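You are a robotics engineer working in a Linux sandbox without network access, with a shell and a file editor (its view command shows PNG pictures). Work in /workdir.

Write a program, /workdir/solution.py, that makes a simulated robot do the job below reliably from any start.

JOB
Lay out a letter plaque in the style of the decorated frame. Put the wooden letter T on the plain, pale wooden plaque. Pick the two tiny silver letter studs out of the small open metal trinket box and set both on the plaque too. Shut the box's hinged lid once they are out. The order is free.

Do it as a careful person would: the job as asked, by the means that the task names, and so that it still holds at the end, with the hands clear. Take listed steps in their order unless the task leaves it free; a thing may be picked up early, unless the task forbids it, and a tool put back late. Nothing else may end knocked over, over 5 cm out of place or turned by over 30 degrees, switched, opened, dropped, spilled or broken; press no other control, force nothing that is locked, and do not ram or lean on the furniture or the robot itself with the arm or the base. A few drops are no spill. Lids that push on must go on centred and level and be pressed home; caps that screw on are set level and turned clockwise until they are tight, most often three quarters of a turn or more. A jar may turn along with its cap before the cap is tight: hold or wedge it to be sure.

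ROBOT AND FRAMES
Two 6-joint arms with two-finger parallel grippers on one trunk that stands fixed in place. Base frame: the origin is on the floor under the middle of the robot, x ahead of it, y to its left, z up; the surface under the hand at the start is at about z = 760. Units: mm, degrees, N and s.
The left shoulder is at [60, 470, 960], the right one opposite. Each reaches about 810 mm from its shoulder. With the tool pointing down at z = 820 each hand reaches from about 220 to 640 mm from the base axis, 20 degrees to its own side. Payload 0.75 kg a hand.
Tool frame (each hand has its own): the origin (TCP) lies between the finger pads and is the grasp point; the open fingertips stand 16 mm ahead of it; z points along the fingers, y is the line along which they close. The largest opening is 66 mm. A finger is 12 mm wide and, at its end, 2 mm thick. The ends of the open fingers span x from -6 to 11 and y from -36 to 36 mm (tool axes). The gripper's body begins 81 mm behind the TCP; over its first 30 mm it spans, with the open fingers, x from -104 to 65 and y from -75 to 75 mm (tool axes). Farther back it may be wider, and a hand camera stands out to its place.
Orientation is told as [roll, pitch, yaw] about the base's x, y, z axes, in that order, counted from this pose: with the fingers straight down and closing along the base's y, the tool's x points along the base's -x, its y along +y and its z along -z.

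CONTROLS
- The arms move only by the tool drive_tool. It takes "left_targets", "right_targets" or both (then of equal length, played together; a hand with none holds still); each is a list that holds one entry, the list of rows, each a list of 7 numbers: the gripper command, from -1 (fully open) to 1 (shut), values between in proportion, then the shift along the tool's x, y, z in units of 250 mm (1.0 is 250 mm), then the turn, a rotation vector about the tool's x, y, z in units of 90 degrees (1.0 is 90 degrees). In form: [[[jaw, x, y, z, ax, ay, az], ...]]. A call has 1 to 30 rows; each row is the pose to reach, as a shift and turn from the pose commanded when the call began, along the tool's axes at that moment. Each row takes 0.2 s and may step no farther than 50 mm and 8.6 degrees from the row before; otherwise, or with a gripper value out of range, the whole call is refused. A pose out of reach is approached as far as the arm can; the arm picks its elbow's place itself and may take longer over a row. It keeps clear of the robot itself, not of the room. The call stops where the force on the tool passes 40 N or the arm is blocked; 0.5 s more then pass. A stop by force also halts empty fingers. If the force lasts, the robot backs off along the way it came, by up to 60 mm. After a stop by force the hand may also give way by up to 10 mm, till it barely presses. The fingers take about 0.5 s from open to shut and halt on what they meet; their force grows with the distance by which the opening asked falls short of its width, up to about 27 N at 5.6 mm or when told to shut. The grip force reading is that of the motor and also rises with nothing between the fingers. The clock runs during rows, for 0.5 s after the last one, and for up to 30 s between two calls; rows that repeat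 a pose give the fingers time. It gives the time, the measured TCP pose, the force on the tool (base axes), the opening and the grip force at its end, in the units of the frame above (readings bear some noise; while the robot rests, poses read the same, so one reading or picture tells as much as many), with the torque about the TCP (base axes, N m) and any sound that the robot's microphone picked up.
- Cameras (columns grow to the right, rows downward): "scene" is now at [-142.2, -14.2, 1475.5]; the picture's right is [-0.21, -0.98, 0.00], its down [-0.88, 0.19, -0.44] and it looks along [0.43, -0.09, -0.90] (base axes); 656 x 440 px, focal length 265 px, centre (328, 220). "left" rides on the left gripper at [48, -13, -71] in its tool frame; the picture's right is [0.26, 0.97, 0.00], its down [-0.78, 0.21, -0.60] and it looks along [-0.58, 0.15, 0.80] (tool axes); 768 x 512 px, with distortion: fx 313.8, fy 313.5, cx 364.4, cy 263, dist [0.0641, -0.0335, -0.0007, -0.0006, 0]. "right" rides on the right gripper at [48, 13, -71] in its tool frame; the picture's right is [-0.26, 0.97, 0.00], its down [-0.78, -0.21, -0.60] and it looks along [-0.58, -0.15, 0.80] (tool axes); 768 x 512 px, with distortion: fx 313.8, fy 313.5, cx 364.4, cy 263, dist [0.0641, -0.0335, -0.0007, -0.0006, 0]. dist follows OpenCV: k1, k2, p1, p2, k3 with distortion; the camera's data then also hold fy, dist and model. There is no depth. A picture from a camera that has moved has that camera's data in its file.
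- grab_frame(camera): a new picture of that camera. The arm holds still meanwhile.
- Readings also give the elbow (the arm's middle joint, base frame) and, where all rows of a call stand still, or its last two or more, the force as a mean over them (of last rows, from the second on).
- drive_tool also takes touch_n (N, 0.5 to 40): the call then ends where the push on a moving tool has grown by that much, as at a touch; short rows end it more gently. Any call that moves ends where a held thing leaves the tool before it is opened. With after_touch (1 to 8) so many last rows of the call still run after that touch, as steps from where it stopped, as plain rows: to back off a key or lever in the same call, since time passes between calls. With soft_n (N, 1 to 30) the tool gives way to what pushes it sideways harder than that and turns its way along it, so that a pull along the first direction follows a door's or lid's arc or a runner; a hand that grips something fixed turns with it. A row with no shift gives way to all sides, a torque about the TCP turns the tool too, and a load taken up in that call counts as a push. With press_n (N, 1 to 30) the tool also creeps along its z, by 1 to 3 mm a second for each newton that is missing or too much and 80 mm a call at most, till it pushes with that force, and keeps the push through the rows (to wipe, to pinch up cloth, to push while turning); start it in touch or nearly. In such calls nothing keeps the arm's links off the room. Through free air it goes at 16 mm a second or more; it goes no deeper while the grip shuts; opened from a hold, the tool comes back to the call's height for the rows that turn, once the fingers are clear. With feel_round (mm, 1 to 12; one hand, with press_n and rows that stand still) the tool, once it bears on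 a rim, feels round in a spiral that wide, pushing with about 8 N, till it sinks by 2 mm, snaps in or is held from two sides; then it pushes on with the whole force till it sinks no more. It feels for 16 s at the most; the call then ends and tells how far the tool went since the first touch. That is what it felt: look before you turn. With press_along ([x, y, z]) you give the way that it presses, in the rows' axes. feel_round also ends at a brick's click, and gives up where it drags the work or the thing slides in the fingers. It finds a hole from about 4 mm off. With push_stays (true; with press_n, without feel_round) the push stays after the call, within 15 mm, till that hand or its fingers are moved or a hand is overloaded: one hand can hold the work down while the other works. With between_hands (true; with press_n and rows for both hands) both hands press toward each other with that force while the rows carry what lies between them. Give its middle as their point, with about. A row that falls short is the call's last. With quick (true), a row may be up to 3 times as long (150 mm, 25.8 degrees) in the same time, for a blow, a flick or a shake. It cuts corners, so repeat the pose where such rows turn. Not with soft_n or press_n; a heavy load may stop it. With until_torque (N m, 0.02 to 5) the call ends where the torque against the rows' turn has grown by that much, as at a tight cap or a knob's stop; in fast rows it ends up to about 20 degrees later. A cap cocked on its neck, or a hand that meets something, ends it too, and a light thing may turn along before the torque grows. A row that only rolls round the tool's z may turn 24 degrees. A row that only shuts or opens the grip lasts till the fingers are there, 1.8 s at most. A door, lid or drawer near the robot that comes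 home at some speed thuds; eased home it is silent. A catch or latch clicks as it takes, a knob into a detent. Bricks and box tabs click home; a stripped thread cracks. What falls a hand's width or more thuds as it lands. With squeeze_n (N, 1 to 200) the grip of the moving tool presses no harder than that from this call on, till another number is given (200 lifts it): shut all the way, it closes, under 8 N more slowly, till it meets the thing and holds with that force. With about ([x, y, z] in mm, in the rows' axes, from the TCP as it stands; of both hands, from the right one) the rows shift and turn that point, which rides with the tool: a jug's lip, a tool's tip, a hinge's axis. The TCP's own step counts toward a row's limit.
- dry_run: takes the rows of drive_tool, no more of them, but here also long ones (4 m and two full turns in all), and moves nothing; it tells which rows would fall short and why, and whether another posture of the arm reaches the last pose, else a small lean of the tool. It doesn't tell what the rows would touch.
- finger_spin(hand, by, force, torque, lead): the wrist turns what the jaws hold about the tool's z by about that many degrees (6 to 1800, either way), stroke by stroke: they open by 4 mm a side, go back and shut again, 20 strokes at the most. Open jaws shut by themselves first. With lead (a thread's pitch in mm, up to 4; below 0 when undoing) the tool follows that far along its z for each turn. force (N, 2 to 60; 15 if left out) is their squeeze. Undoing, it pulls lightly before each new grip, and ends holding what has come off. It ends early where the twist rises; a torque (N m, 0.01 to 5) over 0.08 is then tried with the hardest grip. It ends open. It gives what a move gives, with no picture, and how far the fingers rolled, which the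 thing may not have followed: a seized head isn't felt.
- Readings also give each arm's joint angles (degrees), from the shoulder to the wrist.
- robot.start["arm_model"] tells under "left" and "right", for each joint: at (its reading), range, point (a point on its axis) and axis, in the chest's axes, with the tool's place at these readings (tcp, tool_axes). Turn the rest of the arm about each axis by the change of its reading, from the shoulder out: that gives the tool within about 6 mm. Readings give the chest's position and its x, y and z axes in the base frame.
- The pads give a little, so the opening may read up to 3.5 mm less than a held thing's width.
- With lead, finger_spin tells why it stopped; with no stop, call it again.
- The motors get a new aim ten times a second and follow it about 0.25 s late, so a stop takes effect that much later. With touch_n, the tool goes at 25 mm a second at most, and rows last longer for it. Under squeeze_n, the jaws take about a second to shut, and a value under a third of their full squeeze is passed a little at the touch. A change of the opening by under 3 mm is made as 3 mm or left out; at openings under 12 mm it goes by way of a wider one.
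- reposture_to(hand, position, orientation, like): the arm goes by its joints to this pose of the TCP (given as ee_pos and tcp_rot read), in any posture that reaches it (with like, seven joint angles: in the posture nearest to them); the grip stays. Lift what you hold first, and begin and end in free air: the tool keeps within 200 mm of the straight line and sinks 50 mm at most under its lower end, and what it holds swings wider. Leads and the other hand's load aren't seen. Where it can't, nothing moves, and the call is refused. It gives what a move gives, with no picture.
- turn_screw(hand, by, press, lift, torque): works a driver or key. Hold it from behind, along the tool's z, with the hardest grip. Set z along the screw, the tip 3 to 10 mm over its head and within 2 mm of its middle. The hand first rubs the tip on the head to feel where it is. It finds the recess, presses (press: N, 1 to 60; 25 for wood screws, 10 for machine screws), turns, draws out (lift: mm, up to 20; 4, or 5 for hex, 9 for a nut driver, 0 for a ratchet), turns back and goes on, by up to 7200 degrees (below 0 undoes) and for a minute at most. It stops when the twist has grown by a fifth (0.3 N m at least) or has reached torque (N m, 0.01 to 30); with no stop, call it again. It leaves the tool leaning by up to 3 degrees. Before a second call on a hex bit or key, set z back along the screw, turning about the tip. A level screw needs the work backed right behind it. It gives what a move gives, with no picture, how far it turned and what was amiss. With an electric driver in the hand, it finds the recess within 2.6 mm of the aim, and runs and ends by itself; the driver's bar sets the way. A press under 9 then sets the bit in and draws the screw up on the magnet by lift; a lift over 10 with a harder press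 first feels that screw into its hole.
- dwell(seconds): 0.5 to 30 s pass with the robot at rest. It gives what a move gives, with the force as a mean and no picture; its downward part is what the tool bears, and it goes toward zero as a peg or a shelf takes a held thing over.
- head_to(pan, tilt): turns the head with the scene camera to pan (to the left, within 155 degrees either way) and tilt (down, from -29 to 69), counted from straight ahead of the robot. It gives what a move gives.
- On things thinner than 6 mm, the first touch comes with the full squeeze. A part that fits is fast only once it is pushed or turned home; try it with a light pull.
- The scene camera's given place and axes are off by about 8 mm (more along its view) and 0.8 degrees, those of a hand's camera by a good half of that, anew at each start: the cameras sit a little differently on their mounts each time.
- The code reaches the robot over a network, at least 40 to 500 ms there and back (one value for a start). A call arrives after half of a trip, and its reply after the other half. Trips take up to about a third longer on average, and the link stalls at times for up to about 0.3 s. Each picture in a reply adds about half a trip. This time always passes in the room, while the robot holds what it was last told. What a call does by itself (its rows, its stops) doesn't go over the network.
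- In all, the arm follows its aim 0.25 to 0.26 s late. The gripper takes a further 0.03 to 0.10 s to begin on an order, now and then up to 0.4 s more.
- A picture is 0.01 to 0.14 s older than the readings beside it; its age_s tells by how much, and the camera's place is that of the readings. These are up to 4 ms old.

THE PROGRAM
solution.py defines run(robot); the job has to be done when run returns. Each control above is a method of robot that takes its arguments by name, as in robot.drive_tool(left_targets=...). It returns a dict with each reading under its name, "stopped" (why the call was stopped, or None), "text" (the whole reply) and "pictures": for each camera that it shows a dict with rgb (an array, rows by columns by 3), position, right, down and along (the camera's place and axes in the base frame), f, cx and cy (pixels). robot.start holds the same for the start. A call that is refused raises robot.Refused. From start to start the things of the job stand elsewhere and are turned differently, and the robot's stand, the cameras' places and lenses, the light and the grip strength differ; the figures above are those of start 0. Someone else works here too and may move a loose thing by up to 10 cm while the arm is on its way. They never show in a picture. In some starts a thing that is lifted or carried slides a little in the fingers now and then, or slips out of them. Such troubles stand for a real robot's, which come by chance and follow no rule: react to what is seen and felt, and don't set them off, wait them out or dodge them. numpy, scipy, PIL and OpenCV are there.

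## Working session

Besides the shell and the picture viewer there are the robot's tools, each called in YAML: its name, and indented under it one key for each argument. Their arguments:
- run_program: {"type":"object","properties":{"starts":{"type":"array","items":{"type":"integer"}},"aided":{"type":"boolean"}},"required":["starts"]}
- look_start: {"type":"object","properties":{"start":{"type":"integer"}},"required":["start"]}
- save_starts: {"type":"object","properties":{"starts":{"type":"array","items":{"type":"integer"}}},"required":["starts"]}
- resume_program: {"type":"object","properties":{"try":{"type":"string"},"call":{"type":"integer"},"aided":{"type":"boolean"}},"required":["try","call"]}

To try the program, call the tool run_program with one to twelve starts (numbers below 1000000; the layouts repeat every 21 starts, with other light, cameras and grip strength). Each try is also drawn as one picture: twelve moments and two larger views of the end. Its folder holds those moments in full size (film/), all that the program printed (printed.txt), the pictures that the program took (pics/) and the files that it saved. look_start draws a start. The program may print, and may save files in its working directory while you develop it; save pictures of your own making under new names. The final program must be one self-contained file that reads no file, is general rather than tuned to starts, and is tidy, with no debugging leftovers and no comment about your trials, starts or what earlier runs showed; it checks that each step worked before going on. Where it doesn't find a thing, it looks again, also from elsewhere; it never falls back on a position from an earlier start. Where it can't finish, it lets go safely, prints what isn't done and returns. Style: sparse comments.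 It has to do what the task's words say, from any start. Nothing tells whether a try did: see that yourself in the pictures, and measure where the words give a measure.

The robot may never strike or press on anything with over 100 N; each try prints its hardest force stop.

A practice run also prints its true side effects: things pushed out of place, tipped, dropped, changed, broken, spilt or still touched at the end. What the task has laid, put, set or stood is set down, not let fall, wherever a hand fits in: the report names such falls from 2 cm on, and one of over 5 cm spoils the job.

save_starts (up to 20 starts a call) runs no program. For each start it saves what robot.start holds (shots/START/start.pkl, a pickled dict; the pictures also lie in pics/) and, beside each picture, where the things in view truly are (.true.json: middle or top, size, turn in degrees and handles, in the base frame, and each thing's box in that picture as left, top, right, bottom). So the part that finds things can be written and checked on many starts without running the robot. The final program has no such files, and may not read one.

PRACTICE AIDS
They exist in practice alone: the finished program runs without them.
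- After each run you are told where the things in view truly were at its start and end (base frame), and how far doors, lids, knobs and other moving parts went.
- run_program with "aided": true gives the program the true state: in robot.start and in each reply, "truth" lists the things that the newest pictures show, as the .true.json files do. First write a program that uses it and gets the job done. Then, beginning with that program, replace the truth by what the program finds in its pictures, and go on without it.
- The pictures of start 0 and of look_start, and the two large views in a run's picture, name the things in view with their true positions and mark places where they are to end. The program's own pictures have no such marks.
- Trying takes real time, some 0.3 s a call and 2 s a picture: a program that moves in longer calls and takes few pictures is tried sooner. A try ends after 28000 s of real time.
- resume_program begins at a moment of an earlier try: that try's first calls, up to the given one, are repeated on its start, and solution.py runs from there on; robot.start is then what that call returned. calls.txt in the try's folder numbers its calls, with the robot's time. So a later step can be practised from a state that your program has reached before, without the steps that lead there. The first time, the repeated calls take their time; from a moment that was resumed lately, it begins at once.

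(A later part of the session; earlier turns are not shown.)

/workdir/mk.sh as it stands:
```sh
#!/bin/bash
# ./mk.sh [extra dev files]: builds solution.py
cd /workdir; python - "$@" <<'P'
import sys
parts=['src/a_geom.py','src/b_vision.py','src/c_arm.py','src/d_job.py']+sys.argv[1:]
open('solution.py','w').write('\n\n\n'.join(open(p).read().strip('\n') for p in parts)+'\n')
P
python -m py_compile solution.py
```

```bash
cd /workdir && sed -n 1,420p src/d_job.py
```

```text
# ---------------------------------------------------------------- the job

def ring(centre, radius, count=12):
    return np.array([centre + radius * heading(a) for a in np.arange(0, 360, 360 / count)])


class Job:
    def __init__(self, robot):
        self.robot = robot
        self.left, self.right = Arm(robot, 'left'), Arm(robot, 'right')
        self.where = {}
        self.studs = []  # those that lie well on the plaque
        self.partings = []  # where studs last left the hand
        self.letter_laid = self.lid_shut = False
        self.setbacks = 0

    @property
    def variation(self):
        """A turn of the hand that differs after each setback, so that no attempt repeats the last."""
        return (0, 25, -25)[self.setbacks % 3]

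    def survey(self, shape):
        """Poses at which the head camera may see the shape, the likeliest first."""
        self.left.park()
        self.right.park()
        self.robot.head_to(pan=0, tilt=52)
        view = View(self.robot.grab_frame(camera='scene')['pictures']['scene'])
        return [Fit(view, shape, guess, view.pose[0], STEADY, (3, 2, 2)).pose
                for guess in candidates(view, shape, (400, 0), 400, TABLE, 3, 2.5)]

    def bring(self, arm, place, z=ABOVE_ALL, swing=0.):
        """Takes the hand's camera to where it sees the place."""
        (self.right if arm is self.left else self.left).park()
        arm.hop(arm.vantage(at_height(place, PLAQUE_TOP), z, arm.outward(place) + swing + self.variation))

    def calibrate(self, arm):
        """Locates the hand's camera, then ties the arm's readings to the plaque as the head camera sees it."""
        arm.set_grip(FULL_OPENING)
        for attempt, swing in enumerate((0, 40, -40, 0, 40, -40)):
            plaque = self.survey(PLAQUE)[attempt // 3]
            self.bring(arm, plaque, ABOVE_ALL + 20 if attempt < 3 else HIGH, swing)
            mount, share = fit_mount(arm.picture(), arm.mount)
            if share < .9 - .05 * attempt:
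                continue
            arm.mount = mount
            seen = arm.see(PLAQUE, plaque, 60)
            if seen is None or abs(wrap(plaque[2] - seen[2], 180)) > 15:
                continue
            arm.tilt = turn(UP * wrap(plaque[2] - seen[2], 180)) @ arm.tilt
            self.bring(arm, seen, ABOVE_ALL, swing)
            seen = arm.see(PLAQUE, np.r_[seen[:2], plaque[2:]], 60)
            if seen is not None and gap(seen, plaque) < 35:
                arm.shift[:2] += (plaque - seen)[:2]
                arm.calibrated, self.where[PLAQUE] = True, np.r_[plaque[:2], seen[2:]]
                return
        raise Failed('the plaque was not found')

    def find(self, arm, shape):
        """Looks where the shape was last seen, from elsewhere, and then wherever the head camera suggests."""
        def leads():
            yield self.where[shape], ABOVE_ALL, 0
            yield self.where[shape], HIGH, 35
            for near in self.survey(shape):
                yield near, HIGH, 0

        if not arm.calibrated:
            self.calibrate(arm)
        for near, z, swing in leads():
            self.bring(arm, near, z, swing)
            pose = arm.see(shape, near, 130)
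            if pose is not None and (gap(pose, near) > 25 or z > ABOVE_ALL):
                self.bring(arm, pose, ABOVE_ALL, swing)
                pose = arm.see(shape, pose, 40)
            if pose is not None:
                self.where[shape] = pose
                return pose
        raise Failed(shape.name + ' was not found')

    def track(self, arm, shape):
        """A new look at close range, at something that should not have moved."""
        was = self.where[shape]
        pose = arm.see(shape, was, 15)
        if pose is None or gap(pose, was) > 15 or abs(wrap(pose[2] - was[2], shape.period)) > 12:
            raise Failed(shape.name + ' is not where it was')
        pose[2] = was[2] + wrap(pose[2] - was[2], shape.period)
        self.where[shape] = pose
        return pose

    def find_box(self):
        """The open box, its yaw towards the hinge, and the studs in it."""
        was = self.where[BOX]
        pose = self.find(self.right, BOX)
        box = find_lid(self.right.view, pose)
        if box is None:
            self.where[BOX] = was
            raise Failed('the open lid was not found')
        self.where[BOX] = box
        return box, find_studs(self.right.view, box, 27, BOX_FLOOR)[:2 - len(self.studs) // 2]

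    def get_bearings(self):
        for shape in (LETTER, BOX):
            self.where[shape] = self.survey(shape)[0]
        self.find_box()
        return True

    def obstacles(self, shapes=(), studs=()):
        """Points on the box, its open lid, and these shapes and studs."""
        box = self.where[BOX]
        (rim, _, out), lid = BOX.outline(box), lid_outline(box)[0]
        middle = lid.mean(0)
        points = [rim, rim - 3 * out, lid, (lid + middle) / 2, middle + 17 * heading(box[2])]
        for shape in shapes:
            edge, _, out = shape.outline(self.where[shape])
            points += [edge, edge - 4 * out, edge - 8 * out]
        return np.vstack(points + [ring(stud + UP * STUD_HEIGHT, STUD_RADIUS) for stud in studs])

    def carry(self, arm, goal, radius):
        """Takes the load to above the goal, low and round the lid, so that a slip is only a short fall."""
        arm.lift(CARRY)
        points, start, box = self.obstacles(), arm.pose, self.where[BOX]
        end = arm.stance(at_height(goal[0], CARRY), *goal[1:])
        needed = min(10, *(clearance(p, 16, points, radius) - 1 for p in (start, end)))
        corners = [arm.stance(p, goal[1]) for p in ring(at_height(box, CARRY) + 50 * heading(box[2]), 90 + radius)]
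        ways = [(start, *way, end) for n in range(3) for way in itertools.permutations(filter(arm.reaches, corners), n)]
        for way in sorted(ways, key=lambda way: sum(gap(a[0], b[0]) for a, b in zip(way, way[1:]))):
            if all(clearance(arm.between(a, b, t), 16, points, radius) > needed
                   for a, b in zip(way, way[1:]) for t in np.linspace(0, 1, 13)):
                for pose in way[1:]:
                    arm.go(pose)
                return
        arm.hop(end)

    def set_down(self, arm, goal, radius, opening):
        """Carries the load to a pose on the plaque, which may be moved meanwhile, and lets go there."""
        was = self.where[PLAQUE]

        def moved():
            now = self.where[PLAQUE]
            angle = wrap(now[2] - was[2], 180)
            R = turn(UP * angle)
            return arm.stance(at_height(now, 0) + R @ (goal[0] - at_height(was, 0)), goal[1] + angle, R @ goal[2])

        self.carry(arm, goal, radius)
        try:
            self.track(arm, PLAQUE)
        except Failed:
            self.find(arm, PLAQUE)
            arm.hop(raised(moved(), 30))
        arm.touch(moved())
        arm.set_grip(opening)
        arm.let_go()

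    def inspect(self, arm):
        """Notes what lies well on the plaque. Gives the T's pose if it is on it, and ill-placed studs."""
        plaque = self.find(arm, PLAQUE)
        view = arm.view
        best = max((Fit(view, LETTER, guess, view.pose[0], STEADY, (5, 3, 3))
                    for guess in candidates(view, LETTER, plaque, 85, PLAQUE_TOP, 4, 1.5)), key=lambda fit: fit.score)
        letter, perched = None, []
        if best.score > .62 and PLAQUE.inside(plaque, best.pose) > -20:
            letter = self.where[LETTER] = best.pose
            perched = [s for s in find_studs(view, letter, 45, PLAQUE_TOP + LETTER.height) if LETTER.inside(letter, s) > 0]
        self.letter_laid = letter is not None and min(PLAQUE.inside(plaque, p) for p in LETTER.outline(letter)[0]) > -1
        lying = [s for s in find_studs(view, plaque, 75, PLAQUE_TOP)
                 if PLAQUE.inside(plaque, s) > 0 and all(gap(s, p) > 9 for p in perched)]
        good = [PLAQUE.inside(plaque, s) > 5 and LETTER.inside(self.where[LETTER], s) < -4 for s in lying]
        self.studs = [s for s, ok in zip(lying, good) if ok]
        return letter, perched + [s for s, ok in zip(lying, good) if not ok]

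    def plan_letter(self, letter, plaque):
        """Grasp and release poses that keep the T level and lay it square to the plaque, leaning least."""
        arm, options = self.left, []
        beside, ahead = self.obstacles([PLAQUE] * int(letter[3] == TABLE)), self.obstacles(studs=self.studs)
        for flip, angle, slide, hold in itertools.product((0, 180), range(0, 360, 45), (0, -15, 15), (0, -22)):
            yaw = plaque[2] + angle
            ends = ((at_height(letter, letter[3]) + hold * heading(letter[2]), letter[2] + flip),
                    (at_height(plaque, PLAQUE_TOP) + slide * heading(plaque[2]) + hold * heading(yaw), yaw + flip))
            twists = [arm.twist(*end) for end in ends]
            for lean in sorted(range(-36, 37, 3), key=abs):
                grasp, release = ((tip, yaw, lean * np.cross(heading(yaw), UP)) for tip, yaw in ends)
                if max(map(abs, twists)) < 150 and arm.reaches(grasp) and arm.reaches(release):
                    room = min(clearance(grasp, 36, beside), clearance(release, 30, ahead, LETTER.radius - hold), 12)
                    cost = (abs(lean) + .2 * max(-lean, 0) + .3 * abs(slide) - .6 * hold - 4 * room
                            + {90: 0, 0: 8}.get(angle % 180, 25)
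                            + .02 * abs(twists[0] - twists[1]) + .02 * max(map(abs, twists)))
                    options.append((cost, grasp, release, hold))
                    break
        if not options:
            raise Failed('the letter T is out of reach')
        return min(options, key=lambda option: option[0])[1:]

    def lay_letter(self):
        arm = self.left
        letter = self.inspect(arm)[0]
        if self.letter_laid:
            return True
        if letter is None:
            self.where[LETTER][3] = TABLE
            letter = self.find(arm, LETTER)
        grasp, release, hold = self.plan_letter(letter, self.where[PLAQUE])
        arm.set_grip(36)
        arm.hop(raised(grasp, 55))
        for height in (28, 18):
            now = self.track(arm, LETTER)
            pose = at_height(now, now[3]) + hold * heading(now[2]), grasp[1] + now[2] - letter[2], grasp[2]
            arm.go(raised(pose, height))
        if arm.touch(pose) > 5:
            raise Failed('a finger landed on the letter T')
        length = 42 - hold
        arm.grasp(13, 19, list(itertools.product((-length, length), (-28, 28), (0, -8))))
        try:
            self.set_down(arm, release, LETTER.radius - hold, 30)
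        finally:
            self.where[LETTER] = np.r_[arm.last_held[:2], letter[2:]]

    def plan_stud(self):
        """The release pose on the plaque with the most room about it, leaning least."""
        arm, plaque, points, options = self.right, self.where[PLAQUE], self.obstacles([LETTER], self.studs), []
        for u, v in itertools.product(range(-42, 43, 3), range(-24, 25, 3)):
            spot = at_height(plaque, PLAQUE_TOP) + turn(UP * plaque[2]) @ [u, v, 0]
            free = min([-LETTER.inside(self.where[LETTER], spot)] + [gap(spot, s) - STUD_RADIUS for s in self.studs])
            if free < 14:
                continue
            for swing in (0, -30, 30, -60, 60):
                pose = arm.stance(spot, arm.outward(spot) + swing)
                lean = np.linalg.norm(pose[2])
                room = min(clearance(pose, 21, points), clearance(raised(pose, 30), 21, points), 9)
                merit = (4 * room - max(gap(spot, plaque), 30) + .5 * min(free, 22)
                         - lean * (.5 + abs(swing) / 120) - abs(swing) / 20 - 20 * (not arm.reaches(pose)))
                options.append((merit, pose))
        if not options:
            raise Failed('no room on the plaque')
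        return max(options, key=lambda option: option[0])[1]

    def find_dropped_stud(self):
        """Searches the desk where studs left the hand, round the box and the plaque, and then farther out."""
        arm = self.right
        places = self.partings + [self.where[BOX], self.where[PLAQUE]]
        wider = [(p, 0) for place in places[:2] for p in ring(at_height(place, TABLE), 100, 6)]
        for place, swing in list(itertools.product(places, (-20, 50))) + wider:
            self.bring(arm, place, ABOVE_ALL, swing)
            view = arm.look()
            view.hide(lid_outline(self.where[BOX])[0])
            for shape in (BOX, PLAQUE):
                view.hide(shape.outline(self.where[shape])[0])
            for stud in find_studs(view, place, 85, TABLE):
                if arm.reaches(arm.stance(stud, 0.)):
                    return stud
        raise Failed('a stud was not found')

    def pick_stud(self, stud, others):
        arm = self.right
        points = self.obstacles({TABLE: [PLAQUE], PLAQUE_TOP: [LETTER]}.get(stud[2], []), others)
        poses = [arm.stance(stud, yaw) for yaw in arm.outward(stud) + np.arange(-140, 141, 5)]
        liked = self.where[BOX][2] + self.variation
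        pose = max(poses, key=lambda p: min(clearance(p, 21, points), 7) - abs(wrap(p[1] - liked)) / 50)
        arm.set_grip(21)
        arm.hop(raised(pose, 48))
        for height in (26, 16):
            if stud[2] == BOX_FLOOR:
                self.track(arm, BOX)
            else:
                arm.look()
            seen = find_studs(arm.view, pose[0], 12 if stud[2] == TABLE else 9, stud[2], expected=True)
            if not seen:
                raise Failed('the stud is not where it was')
            pose = seen[0], *pose[1:]
            arm.go(raised(pose, height))
        if arm.touch(pose) > 6:
            raise Failed('a finger landed beside the stud')
        arm.grasp(8, 14, ring(-2 * UP, 8))

    def lay_stud(self):
        astray = self.inspect(self.right)[1]
        inside = [] if self.lid_shut else self.find_box()[1]
        if len(self.studs) >= 2 and not inside:
            return True
        release = self.plan_stud()
        studs = inside or astray or [self.find_dropped_stud()]
        self.pick_stud(studs[0], studs[1:] + self.studs)
        try:
            self.set_down(self.right, release, STUD_RADIUS, 21)
        finally:
            self.partings = [self.right.last_held] + self.partings[:2]

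    def shut_lid(self):
        if self.lid_shut:
            return True
        arm, (box, inside) = self.right, self.find_box()
        if inside:
            raise Failed('a stud is still in the box')

        def behind(angle, off):
            """The pose that far off the lid's outside, near its free edge."""
            cos, sin = heading(angle)[:2]
            return arm.stance(at_height(box, HINGE_Z) + heading(box[2]) * (HINGE_OUT - 58 * cos + off * sin)
                              + UP * (58 * sin + off * cos), box[2])

        arm.set_grip(0)
        arm.hop(behind(LID_OPEN, 24))
        arm.go(behind(LID_OPEN, 12), 4.)
        arm.follow([behind(angle, 8) for angle in np.arange(LID_OPEN, 12, -3.5)])
        pressed = abs(arm.touch(behind(0, 7.5))) < 5
        arm.lift(ABOVE_ALL)
        arm.set_grip(FULL_OPENING)
        self.bring(arm, box)
        self.lid_shut = pressed and find_lid(arm.look(), box) is None
        if not self.lid_shut:
            raise Failed('the lid did not shut')
        return True

    def review(self):
        self.inspect(self.right)
        return True

    def undone(self):
        return [text for done, text in ((self.letter_laid, 'the letter T is not on the plaque'),
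                                        (len(self.studs) >= 2, 'the studs are not both on the plaque'),
                                        (self.lid_shut, 'the lid is not shut')) if not done]

    def clear_hands(self, park=False):
        for arm in (self.left, self.right):
            for _ in range(2):
                try:
                    arm.let_go()
                    if park:
                        arm.park()
                    break
                except (Failed, self.robot.Refused) as why:
                    print('Clearing the', arm.side, 'hand:', why)

    def achieve(self, step, tries):
        """A step looks first and tells whether its goal holds; if not, it works towards it once."""
        for _ in range(tries):
            try:
                if step():
                    return True
            except (Failed, self.robot.Refused) as why:
                print('Setback:', why)
                self.setbacks += 1
                self.clear_hands()
        return False


def run(robot):
    job = Job(robot)
    if job.achieve(job.get_bearings, 3):
        for _ in range(2):
            for step, tries in ((job.lay_letter, 6), (job.lay_stud, 8), (job.shut_lid, 3), (job.review, 2)):
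                job.achieve(step, tries)
            if not job.undone():
                break
    job.clear_hands(park=True)
    print('Not done: ' + '; '.join(job.undone()) if job.undone() else 'Done.')
```

```bash
cd /workdir && sed -n 421,900p src/d_job.py
```

```text
(no output)
```

```bash
cd /workdir && ./mk.sh && awk 'length>130' solution.py | wc -l && awk '{ if (length>m) m=length } END {print m}' solution.py && python -m pyflakes solution.py 2>&1 | head; cat dev/dbg.py; cat summ.py
```

```text
0
123
python3.13: No module named pyflakes
# ---- debug harness
import pickle, time as _time
np.set_printoptions(suppress=True, precision=1, linewidth=200)
LOG = []
VERB = True
def _wrap():
    f0, s0, l0, t0, g0 = Arm.follow, Arm.see, Arm.look, Arm.touch, Arm.set_grip
    def follow(self, path, **o):
        r = f0(self, path, **o); tip, yaw, lean = self.pose
        if VERB: print(' mv', self.side[0], path[-1][0], round(float(wrap(path[-1][1]))), 'ln', round(float(np.linalg.norm(path[-1][2]))), 'err', tip - path[-1][0], 'rot', round(float(np.linalg.norm(rotvec(attitude(yaw, lean) @ attitude(*path[-1][1:]).T))), 1), 'F', round(float(np.linalg.norm(self.reply[self.side + '_wrist_force']))), 'w', self.opening, (r or '')[:150], 't', round(self.reply['clock']))
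        return r
    def look(self):
        v = l0(self)
        LOG.append(dict(side=self.side, pic=self._pic, truth=self._truth, pose=v.pose, tool=self.tool(), mount=self.mount, opening=self.opening, load=self.load, doubt=self.doubt, view=v))
        return v
    def picture(self):
        r = self.robot.grab_frame(camera=self.side); self._pic = r['pictures'][self.side]; self._truth = r.get('truth')
        return View(self._pic)
    def see(self, shape, near, half, **k):
        rise, tilt = self.shift[2], self.tilt
        r = s0(self, shape, near, half, **k); name = [n for n in ('PLAQUE', 'LETTER', 'BOX') if globals()[n].name == shape.name][0]
        LOG[-1].update(shape=name, found=r, near=near)
        if VERB: print('#%d see' % (len(LOG) - 1), name, r, 'corr', rotvec(self.tilt @ tilt.T)[:2], round(self.shift[2] - rise, 1), 'now', rotvec(self.tilt), round(self.shift[2], 1), 'sd', np.sqrt(np.diag(self.doubt)))
        return r
    def touch(self, pose, *a, **k):
        r = t0(self, pose, *a, **k)
        if VERB: print(' touch', round(r, 1), 'then', self.tip - pose[0])
        return r
    def set_grip(self, o):
        g0(self, o)
        if VERB: print(' grip', o, '->', self.opening, self.reply[self.side + '_gripper_force'], self.tip)
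    Arm.follow, Arm.see, Arm.look, Arm.touch, Arm.set_grip, Arm.picture = follow, see, look, touch, set_grip, picture
_wrap()
import inspect as _i
def _drv(self, rows, _d=Arm.drive):
    r = _d(self, rows)
    if r: print('STOP', r)
    return r
Arm.drive = _drv
def find_studs(view, centre, half, base, _fs=find_studs, **k):
    r = _fs(view, centre, half, base, **k)
    LOG[-1].setdefault('studs', []).append((centre, half, base, r))
    print(' studs', base, [p[:2] for p in r]); return r
_fl = find_lid
def find_lid(*a):
    r = _fl(*a); print(' lid', r); return r
_run = run
import builtins, re, sys, traceback
_out = open('dbg.txt', 'w')
def print(*a, **k):
    t = re.sub(r'np.float(32|64)\((-?\d*\.?\d{0,3})[^)]*\)', r'\2', ' '.join(map(str, a))).replace('array', '')
    _out.write(t + '\n'); _out.flush()
    if not t.startswith((' ', '#', '[')): builtins.print(t[:150])
def run(robot):
    try:
        _run(robot)
    except Exception:
        print(traceback.format_exc()); raise
    finally:
        for e in LOG:
            v = e.pop('view'); e['cam'] = v.pose
        pickle.dump(dict(start=robot.start, log=LOG), open('log.pkl', 'wb'))
import sys,glob,re,numpy as np
for f in sorted(glob.glob(f'runs/{sys.argv[1]}/dbg.txt')):
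    L=open(f).read().split('\n'); out=[]
    for l in L:
        if l.startswith(' touch'): out.append('t'+' '.join(l.split()[1:2])+'/'+l.replace(']','').split()[-1])
        elif l.startswith(' grip 0'): out.append('g'+l.split()[3])
        elif l.startswith(('Setb','INJ','STOP','Done','Not','Clear')): out.append('<'+l[:46]+'>')
    F=[int(m.group(1)) for l in L for m in [re.search(r' F (\d+)',l)] if m]
    print(f.split('/')[1],'Fmax',max(F),*out)
    import pickle
    Lg=pickle.load(open(f.replace('dbg.txt','log.pkl'),'rb'))['log']; tr=Lg[-1]['truth']
    if tr:
        P=[t for t in tr if t['name']=='wooden plaque']
        if P:
            a=np.radians(P[0]['yaw']); R=np.array([[np.cos(a),np.sin(a)],[-np.sin(a),np.cos(a)]])
            print('    end:',*[f"{t['name'][-4:]}{(R@(np.array(t['centre'])-P[0]['centre'])[:2]).round().astype(int)} z{t['centre'][2]:.0f} tilt{t.get('tilt')}" for t in tr if t['name'] in('letter stud','wooden letter T')])
```

run_program:
  starts: [109,110,111,115,118,119]

```text
start 109: the program ran to its end; ended at 246 s after 158 calls; force stops 0; side effects: none; picture: runs/015_start109/film.png
truly, at the start (base frame, mm): wooden letter T middle [441.0, 177.0, 764.0], turned -155.0 degrees; wooden plaque middle [368.0, 41.0, 766.0], turned 6.0 degrees; letter stud middle [386.0, -86.0, 771.0], turned -90.0 degrees; letter stud middle [378.0, -111.0, 771.0], turned -90.0 degrees; trinket box lid middle [409.0, -55.0, 816.0], turned to 105.0 degrees (shut 0.0, open 105.0); hole press lever middle [516.0, -360.0, 895.0], turned to -0.0 degrees (shut 0.0, open 30.0); trinket box middle [390.0, -100.0, 770.0], turned -90.0 degrees; chipboard scrap middle [482.0, -280.0, 761.0], turned -20.0 degrees; chipboard scrap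 middle [490.0, -151.0, 761.0], turned -65.0 degrees; hole press pin middle [565.0, -360.0, 830.0], slid to -0.0 (shut 0.0, open 22.0); self-adhesive rose middle [570.0, -230.0, 766.0], turned -16.0 degrees; hole press middle [552.0, -360.0, 810.0], turned -90.0 degrees; waxed backing card middle [580.0, -208.0, 760.0], turned -98.0 degrees; self-adhesive rose middle [590.0, -185.0, 766.0], turned -53.0 degrees; chipboard scrap middle [551.0, 289.0, 761.0], turned -105.0 degrees; pink craft mat middle [608.0, 50.0, 761.0], turned -103.0 degrees
truly, at the end (base frame, mm): wooden letter T middle [370.0, 39.0, 776.0], turned -174.0 degrees; wooden plaque middle [368.0, 42.0, 766.0], turned 6.0 degrees; letter stud middle [333.0, 41.0, 774.0], turned -101.0 degrees; letter stud middle [335.0, 63.0, 774.0], turned -72.0 degrees; trinket box lid middle [399.0, -101.0, 783.0], turned to -0.0 degrees (shut 0.0, open 105.0); hole press lever middle [516.0, -360.0, 895.0], turned to -0.0 degrees (shut 0.0, open 30.0); embosser crank middle [493.0, -640.0, 872.0], turned to 0.0 degrees (shut 0.0, open 720.0); rubber stamp middle [500.0, 490.0, 774.0], turned -90.0 degrees; hole press pin middle [565.0, -360.0, 830.0], slid to -0.0 (shut 0.0, open 22.0); ink pad middle [540.0, 380.0, 768.0], turned -90.0 degrees; chipboard scrap middle [482.0, -280.0, 761.0], turned -20.0 degrees; hole press middle [552.0, -360.0, 810.0], turned -90.0 degrees; rubber stamp middle [555.0, 490.0, 774.0], turned -85.0 degrees; chipboard scrap middle [551.0, 289.0, 761.0], turned -105.0 degrees; embosser bed middle [575.0, -578.0, 798.0], slid to 0.0 (shut 0.0, open 120.0); right desk drawer middle [381.0, -500.0, 653.0], slid to 0.0 (shut 0.0, open 320.0)
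truly, parts that move: trinket box lid turns from 0 (shut) to 105 (open) degrees: 105 at the start, -0 to 105 on the way, -0 at the end; hole press lever turns from 0 (shut) to 30 (open) degrees: -0 at the start, -0 to -0 on the way, -0 at the end; hole press pin slides from 0 (shut) to 22 (open) mm: -0 at the start, -0 to -0 on the way, -0 at the end; embosser crank turns from 0 (shut) to 720 (open) degrees: 0 at the start, 0 to 0 on the way, 0 at the end; embosser bed slides from 0 (shut) to 120 (open) mm: 0 at the start, 0 to 0 on the way, 0 at the end; embosser roller turns from 0 (shut) to 360 (open) degrees: -0 at the start, -0 to -0 on the way, -0 at the end; roller yoke slides from 0 (shut) to 3 (open) mm: -0 at the start, -0 to -0 on the way, -0 at the end; right desk drawer slides from 0 (shut) to 320 (open) mm: 0 at the start, 0 to 0 on the way, 0 at the end
Done.

start 110: the program ran to its end; ended at 281 s after 166 calls; force stops 0; side effects: none; picture: runs/015_start110/film.png
truly, at the start (base frame, mm): wooden letter T middle [397.0, 215.0, 764.0], turned -160.0 degrees; wooden plaque middle [337.0, 73.0, 766.0], turned -82.0 degrees; letter stud middle [386.0, -136.0, 771.0], turned -90.0 degrees; letter stud middle [378.0, -161.0, 771.0], turned -90.0 degrees; trinket box lid middle [409.0, -105.0, 816.0], turned to 105.0 degrees (shut 0.0, open 105.0); hole press lever middle [516.0, -410.0, 895.0], turned to -0.0 degrees (shut 0.0, open 30.0); hole press pin middle [565.0, -410.0, 830.0], slid to -0.0 (shut 0.0, open 22.0); chipboard scrap middle [482.0, -330.0, 761.0], turned -20.0 degrees; hole press middle [552.0, -410.0, 810.0], turned -90.0 degrees; self-adhesive rose middle [570.0, -280.0, 766.0], turned -16.0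 degrees; chipboard scrap middle [490.0, -201.0, 761.0], turned -65.0 degrees; waxed backing card middle [580.0, -258.0, 760.0], turned -98.0 degrees; self-adhesive rose middle [590.0, -235.0, 766.0], turned -53.0 degrees; trinket box middle [390.0, -150.0, 770.0], turned -90.0 degrees; chipboard scrap middle [551.0, 239.0, 761.0], turned -105.0 degrees; chipboard scrap middle [681.0, -314.0, 761.0], turned -130.0 degrees
truly, at the end (base frame, mm): wooden letter T middle [339.0, 70.0, 776.0], turned -82.0 degrees; wooden plaque middle [336.0, 73.0, 766.0], turned -82.0 degrees; letter stud middle [332.0, 41.0, 774.0], turned -77.0 degrees; letter stud middle [326.0, 102.0, 774.0], turned -40.0 degrees; trinket box lid middle [398.0, -152.0, 783.0], turned to -0.0 degrees (shut 0.0, open 105.0); hole press lever middle [516.0, -410.0, 895.0], turned to -0.0 degrees (shut 0.0, open 30.0); rubber stamp middle [500.0, 440.0, 774.0], turned -90.0 degrees; hole press pin middle [565.0, -410.0, 830.0], slid to -0.0 (shut 0.0, open 22.0); chipboard scrap middle [482.0, -330.0, 761.0], turned -20.0 degrees; ink pad middle [540.0, 330.0, 768.0], turned -90.0 degrees; hole press middle [552.0, -410.0, 810.0], turned -90.0 degrees; rubber stamp middle [555.0, 440.0, 774.0], turned -85.0 degrees; embosser crank middle [493.0, -690.0, 872.0], turned to 0.0 degrees (shut 0.0, open 720.0); trinket box middle [398.0, -152.0, 770.0], turned -90.0 degrees; self-adhesive rose middle [570.0, -280.0, 766.0], turned -16.0 degrees; left desk drawer middle [382.0, 550.0, 653.0], slid to 0.0 (shut 0.0, open 320.0)
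truly, parts that move: trinket box lid turns from 0 (shut) to 105 (open) degrees: 105 at the start, -0 to 105 on the way, -0 at the end; hole press lever turns from 0 (shut) to 30 (open) degrees: -0 at the start, -0 to -0 on the way, -0 at the end; hole press pin slides from 0 (shut) to 22 (open) mm: -0 at the start, -0 to -0 on the way, -0 at the end; embosser crank turns from 0 (shut) to 720 (open) degrees: 0 at the start, 0 to 0 on the way, 0 at the end; left desk drawer slides from 0 (shut) to 320 (open) mm: 0 at the start, 0 to 0 on the way, 0 at the end; right desk drawer slides from 0 (shut) to 320 (open) mm: 0 at the start, 0 to 0 on the way, 0 at the end
Done.

start 111: the program ran to its end; ended at 277 s after 158 calls; force stops 0; side effects: none; picture: runs/015_start111/film.png
truly, at the start (base frame, mm): wooden letter T middle [382.0, 195.0, 764.0], turned -145.0 degrees; wooden plaque middle [288.0, 37.0, 766.0], turned -16.0 degrees; letter stud middle [386.0, -86.0, 771.0], turned -90.0 degrees; letter stud middle [378.0, -111.0, 771.0], turned -90.0 degrees; trinket box lid middle [409.0, -55.0, 816.0], turned to 105.0 degrees (shut 0.0, open 105.0); hole press lever middle [516.0, -360.0, 895.0], turned to -0.0 degrees (shut 0.0, open 30.0); chipboard scrap middle [482.0, -279.0, 761.0], turned -20.0 degrees; hole press pin middle [565.0, -360.0, 830.0], slid to -0.0 (shut 0.0, open 22.0); chipboard scrap middle [490.0, -151.0, 761.0], turned -65.0 degrees; trinket box middle [390.0, -100.0, 770.0], turned -90.0 degrees; self-adhesive rose middle [570.0, -230.0, 766.0], turned -16.0 degrees; hole press middle [553.0, -360.0, 810.0], turned -90.0 degrees; waxed backing card middle [580.0, -207.0, 760.0], turned -98.0 degrees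; self-adhesive rose middle [590.0, -185.0, 766.0], turned -53.0 degrees; chipboard scrap middle [681.0, -264.0, 761.0], turned -130.0 degrees; pencil box lid middle [727.0, -148.0, 806.0], turned to -0.0 degrees (shut 0.0, open 100.0)
truly, at the end (base frame, mm): wooden letter T middle [286.0, 40.0, 776.0], turned 163.0 degrees; wooden plaque middle [287.0, 38.0, 766.0], turned -16.0 degrees; letter stud middle [318.0, 29.0, 774.0], turned -102.0 degrees; letter stud middle [253.0, 52.0, 774.0], turned -63.0 degrees; trinket box lid middle [398.0, -99.0, 783.0], turned to -0.0 degrees (shut 0.0, open 105.0); hole press lever middle [516.0, -360.0, 895.0], turned to -0.0 degrees (shut 0.0, open 30.0); embosser crank middle [493.0, -640.0, 872.0], turned to 0.0 degrees (shut 0.0, open 720.0); hole press pin middle [565.0, -360.0, 830.0], slid to -0.0 (shut 0.0, open 22.0); rubber stamp middle [500.0, 490.0, 774.0], turned -90.0 degrees; ink pad middle [540.0, 380.0, 768.0], turned -90.0 degrees; chipboard scrap middle [482.0, -279.0, 761.0], turned -20.0 degrees; hole press middle [553.0, -360.0, 810.0], turned -90.0 degrees; rubber stamp middle [555.0, 490.0, 774.0], turned -85.0 degrees; embosser bed middle [575.0, -578.0, 798.0], slid to 0.0 (shut 0.0, open 120.0); roller yoke middle [575.0, -640.0, 842.0], slid to -0.0 (shut 0.0, open 3.0); chipboard scrap middle [551.0, 289.0, 761.0], turned -105.0 degrees
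truly, parts that move: trinket box lid turns from 0 (shut) to 105 (open) degrees: 105 at the start, -0 to 105 on the way, -0 at the end; hole press lever turns from 0 (shut) to 30 (open) degrees: -0 at the start, -0 to -0 on the way, -0 at the end; hole press pin slides from 0 (shut) to 22 (open) mm: -0 at the start, -0 to -0 on the way, -0 at the end; pencil box lid turns from 0 (shut) to 100 (open) degrees: -0 at the start, -0 to -0 on the way, -0 at the end; embosser crank turns from 0 (shut) to 720 (open) degrees: 0 at the start, 0 to 0 on the way, 0 at the end; embosser bed slides from 0 (shut) to 120 (open) mm: 0 at the start, 0 to 0 on the way, 0 at the end; roller yoke slides from 0 (shut) to 3 (open) mm: -0 at the start, -0 to -0 on the way, -0 at the end; middle desk drawer slides from 0 (shut) to 320 (open) mm: 0 at the start, 0 to 0 on the way, 0 at the end
Done.

start 115: the program ran to its end; ended at 265 s after 163 calls; force stops 0; side effects: none; picture: runs/015_start115/film.png
truly, at the start (base frame, mm): wooden letter T middle [369.0, 159.0, 764.0], turned -75.0 degrees; wooden plaque middle [326.0, 40.0, 766.0], turned 32.0 degrees; letter stud middle [386.0, -86.0, 771.0], turned -90.0 degrees; letter stud middle [378.0, -111.0, 771.0], turned -90.0 degrees; trinket box lid middle [409.0, -55.0, 816.0], turned to 105.0 degrees (shut 0.0, open 105.0); hole press lever middle [516.0, -360.0, 895.0], turned to -0.0 degrees (shut 0.0, open 30.0); chipboard scrap middle [482.0, -279.0, 761.0], turned -20.0 degrees; chipboard scrap middle [490.0, -151.0, 761.0], turned -65.0 degrees; hole press pin middle [565.0, -360.0, 830.0], slid to -0.0 (shut 0.0, open 22.0); trinket box middle [390.0, -100.0, 770.0], turned -90.0 degrees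; self-adhesive rose middle [570.0, -230.0, 766.0], turned -16.0 degrees; waxed backing card middle [580.0, -207.0, 760.0], turned -98.0 degrees; hole press middle [553.0, -360.0, 810.0], turned -90.0 degrees; self-adhesive rose middle [590.0, -185.0, 766.0], turned -53.0 degrees; chipboard scrap middle [681.0, -264.0, 761.0], turned -130.0 degrees; pink craft mat middle [608.0, 50.0, 761.0], turned -103.0 degrees
truly, at the end (base frame, mm): wooden letter T middle [327.0, 36.0, 776.0], turned -148.0 degrees; wooden plaque middle [326.0, 40.0, 766.0], turned 32.0 degrees; letter stud middle [299.0, 25.0, 774.0], turned -130.0 degrees; letter stud middle [349.0, 65.0, 774.0], turned -101.0 degrees; trinket box lid middle [397.0, -100.0, 783.0], turned to -0.0 degrees (shut 0.0, open 105.0); hole press lever middle [516.0, -360.0, 895.0], turned to -0.0 degrees (shut 0.0, open 30.0); embosser crank middle [493.0, -640.0, 872.0], turned to 0.0 degrees (shut 0.0, open 720.0); rubber stamp middle [500.0, 490.0, 774.0], turned -90.0 degrees; hole press pin middle [565.0, -360.0, 830.0], slid to -0.0 (shut 0.0, open 22.0); ink pad middle [540.0, 380.0, 768.0], turned -90.0 degrees; chipboard scrap middle [482.0, -279.0, 761.0], turned -20.0 degrees; hole press middle [553.0, -360.0, 810.0], turned -90.0 degrees; rubber stamp middle [555.0, 490.0, 774.0], turned -85.0 degrees; right desk drawer middle [381.0, -500.0, 653.0], slid to 0.0 (shut 0.0, open 320.0); chipboard scrap middle [551.0, 289.0, 761.0], turned -105.0 degrees; embosser bed middle [575.0, -578.0, 798.0], slid to 0.0 (shut 0.0, open 120.0)
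truly, parts that move: trinket box lid turns from 0 (shut) to 105 (open) degrees: 105 at the start, -0 to 105 on the way, -0 at the end; hole press lever turns from 0 (shut) to 30 (open) degrees: -0 at the start, -0 to -0 on the way, -0 at the end; hole press pin slides from 0 (shut) to 22 (open) mm: -0 at the start, -0 to -0 on the way, -0 at the end; embosser crank turns from 0 (shut) to 720 (open) degrees: 0 at the start, 0 to 0 on the way, 0 at the end; embosser bed slides from 0 (shut) to 120 (open) mm: 0 at the start, 0 to 0 on the way, 0 at the end; embosser roller turns from 0 (shut) to 360 (open) degrees: -0 at the start, -0 to -0 on the way, -0 at the end; left desk drawer slides from 0 (shut) to 320 (open) mm: 0 at the start, 0 to 0 on the way, 0 at the end; roller yoke slides from 0 (shut) to 3 (open) mm: -0 at the start, -0 to -0 on the way, -0 at the end
Done.

start 118: the program ran to its end; ended at 304 s after 160 calls; force stops 0; side effects: none; picture: runs/015_start118/film.png
truly, at the start (base frame, mm): wooden letter T middle [412.0, 191.0, 764.0], turned 36.0 degrees; wooden plaque middle [359.0, 27.0, 766.0], turned 58.0 degrees; letter stud middle [386.0, -86.0, 771.0], turned -90.0 degrees; letter stud middle [378.0, -111.0, 771.0], turned -90.0 degrees; trinket box lid middle [409.0, -55.0, 816.0], turned to 105.0 degrees (shut 0.0, open 105.0); trinket box middle [390.0, -100.0, 770.0], turned -90.0 degrees; hole press lever middle [516.0, -360.0, 895.0], turned to -0.0 degrees (shut 0.0, open 30.0); chipboard scrap middle [490.0, -151.0, 761.0], turned -65.0 degrees; pink craft mat middle [608.0, 50.0, 761.0], turned -103.0 degrees; chipboard scrap middle [551.0, 289.0, 761.0], turned -105.0 degrees; chipboard scrap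 middle [482.0, -280.0, 761.0], turned -20.0 degrees; sequin pot lid middle [643.0, 2.0, 778.0], turned -90.0 degrees; sequin pot middle [643.0, 2.0, 769.0], turned -90.0 degrees; self-adhesive rose middle [570.0, -230.0, 766.0], turned -16.0 degrees; ink pad middle [540.0, 380.0, 768.0], turned -90.0 degrees; self-adhesive rose middle [590.0, -185.0, 766.0], turned -53.0 degrees
truly, at the end (base frame, mm): wooden letter T middle [360.0, 26.0, 776.0], turned 58.0 degrees; wooden plaque middle [359.0, 30.0, 766.0], turned 58.0 degrees; letter stud middle [339.0, -3.0, 774.0], turned -134.0 degrees; letter stud middle [379.0, 66.0, 774.0], turned -102.0 degrees; trinket box lid middle [398.0, -101.0, 783.0], turned to -0.0 degrees (shut 0.0, open 105.0); hole press lever middle [516.0, -360.0, 895.0], turned to -0.0 degrees (shut 0.0, open 30.0); embosser crank middle [493.0, -640.0, 872.0], turned to 0.0 degrees (shut 0.0, open 720.0); rubber stamp middle [500.0, 490.0, 774.0], turned -90.0 degrees; hole press pin middle [565.0, -360.0, 830.0], slid to -0.0 (shut 0.0, open 22.0); ink pad middle [540.0, 380.0, 768.0], turned -90.0 degrees; chipboard scrap middle [482.0, -280.0, 761.0], turned -20.0 degrees; rubber stamp middle [555.0, 490.0, 774.0], turned -85.0 degrees; hole press middle [552.0, -360.0, 810.0], turned -90.0 degrees; chipboard scrap middle [551.0, 289.0, 761.0], turned -105.0 degrees; embosser bed middle [575.0, -578.0, 798.0], slid to 0.0 (shut 0.0, open 120.0); right desk drawer middle [381.0, -500.0, 653.0], slid to 0.0 (shut 0.0, open 320.0)
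truly, parts that move: trinket box lid turns from 0 (shut) to 105 (open) degrees: 105 at the start, -0 to 105 on the way, -0 at the end; hole press lever turns from 0 (shut) to 30 (open) degrees: -0 at the start, -0 to -0 on the way, -0 at the end; hole press pin slides from 0 (shut) to 22 (open) mm: -0 at the start, -0 to -0 on the way, -0 at the end; embosser crank turns from 0 (shut) to 720 (open) degrees: 0 at the start, 0 to 0 on the way, 0 at the end; embosser bed slides from 0 (shut) to 120 (open) mm: 0 at the start, 0 to 0 on the way, 0 at the end; embosser roller turns from 0 (shut) to 360 (open) degrees: -0 at the start, -0 to -0 on the way, -0 at the end; left desk drawer slides from 0 (shut) to 320 (open) mm: 0 at the start, 0 to 0 on the way, 0 at the end; roller yoke slides from 0 (shut) to 3 (open) mm: -0 at the start, -0 to -0 on the way, -0 at the end
Done.

start 119: the program ran to its end; ended at 286 s after 168 calls; force stops 0; side effects: none; picture: runs/015_start119/film.png
truly, at the start (base frame, mm): wooden letter T middle [327.0, 164.0, 764.0], turned 68.0 degrees; wooden plaque middle [368.0, -52.0, 766.0], turned 0.0 degrees; letter stud middle [436.0, -136.0, 771.0], turned -90.0 degrees; letter stud middle [428.0, -161.0, 771.0], turned -90.0 degrees; trinket box lid middle [459.0, -105.0, 816.0], turned to 105.0 degrees (shut 0.0, open 105.0); hole press lever middle [566.0, -410.0, 895.0], turned to -0.0 degrees (shut 0.0, open 30.0); chipboard scrap middle [532.0, -330.0, 761.0], turned -20.0 degrees; trinket box middle [440.0, -150.0, 770.0], turned -90.0 degrees; hole press pin middle [615.0, -410.0, 830.0], slid to -0.0 (shut 0.0, open 22.0); chipboard scrap middle [540.0, -201.0, 761.0], turned -65.0 degrees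; chipboard scrap middle [601.0, 239.0, 761.0], turned -105.0 degrees; hole press middle [602.0, -410.0, 810.0], turned -90.0 degrees; self-adhesive rose middle [620.0, -280.0, 766.0], turned -16.0 degrees; middle desk drawer middle [431.0, 0.0, 653.0], slid to 0.0 (shut 0.0, open 320.0); pink craft mat middle [658.0, 0.0, 761.0], turned -103.0 degrees; ink pad middle [590.0, 330.0, 768.0], turned -90.0 degrees
truly, at the end (base frame, mm): wooden letter T middle [374.0, -52.0, 776.0], turned 0.0 degrees; wooden plaque middle [373.0, -48.0, 766.0], turned -1.0 degrees; letter stud middle [344.0, -51.0, 774.0], turned -137.0 degrees; letter stud middle [402.0, -53.0, 774.0], turned -111.0 degrees; trinket box lid middle [449.0, -151.0, 783.0], turned to -0.0 degrees (shut 0.0, open 105.0); hole press lever middle [566.0, -410.0, 895.0], turned to -0.0 degrees (shut 0.0, open 30.0); rubber stamp middle [550.0, 440.0, 774.0], turned -90.0 degrees; chipboard scrap middle [532.0, -330.0, 761.0], turned -20.0 degrees; hole press pin middle [615.0, -410.0, 830.0], slid to -0.0 (shut 0.0, open 22.0); trinket box middle [449.0, -151.0, 770.0], turned -88.0 degrees; ink pad middle [590.0, 330.0, 768.0], turned -90.0 degrees; hole press middle [602.0, -410.0, 810.0], turned -90.0 degrees; embosser crank middle [543.0, -690.0, 872.0], turned to 0.0 degrees (shut 0.0, open 720.0); rubber stamp middle [605.0, 440.0, 774.0], turned -85.0 degrees; chipboard scrap middle [540.0, -201.0, 761.0], turned -65.0 degrees; right desk drawer middle [431.0, -550.0, 653.0], slid to 0.0 (shut 0.0, open 320.0)
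truly, parts that move: trinket box lid turns from 0 (shut) to 105 (open) degrees: 105 at the start, -0 to 105 on the way, -0 at the end; hole press lever turns from 0 (shut) to 30 (open) degrees: -0 at the start, -0 to -0 on the way, -0 at the end; hole press pin slides from 0 (shut) to 22 (open) mm: -0 at the start, -0 to -0 on the way, -0 at the end; middle desk drawer slides from 0 (shut) to 320 (open) mm: 0 at the start, 0 to 0 on the way, 0 at the end; embosser crank turns from 0 (shut) to 720 (open) degrees: 0 at the start, 0 to 0 on the way, 0 at the end; right desk drawer slides from 0 (shut) to 320 (open) mm: 0 at the start, 0 to 0 on the way, 0 at the end; left desk drawer slides from 0 (shut) to 320 (open) mm: 0 at the start, 0 to 0 on the way, 0 at the end
Done.
```

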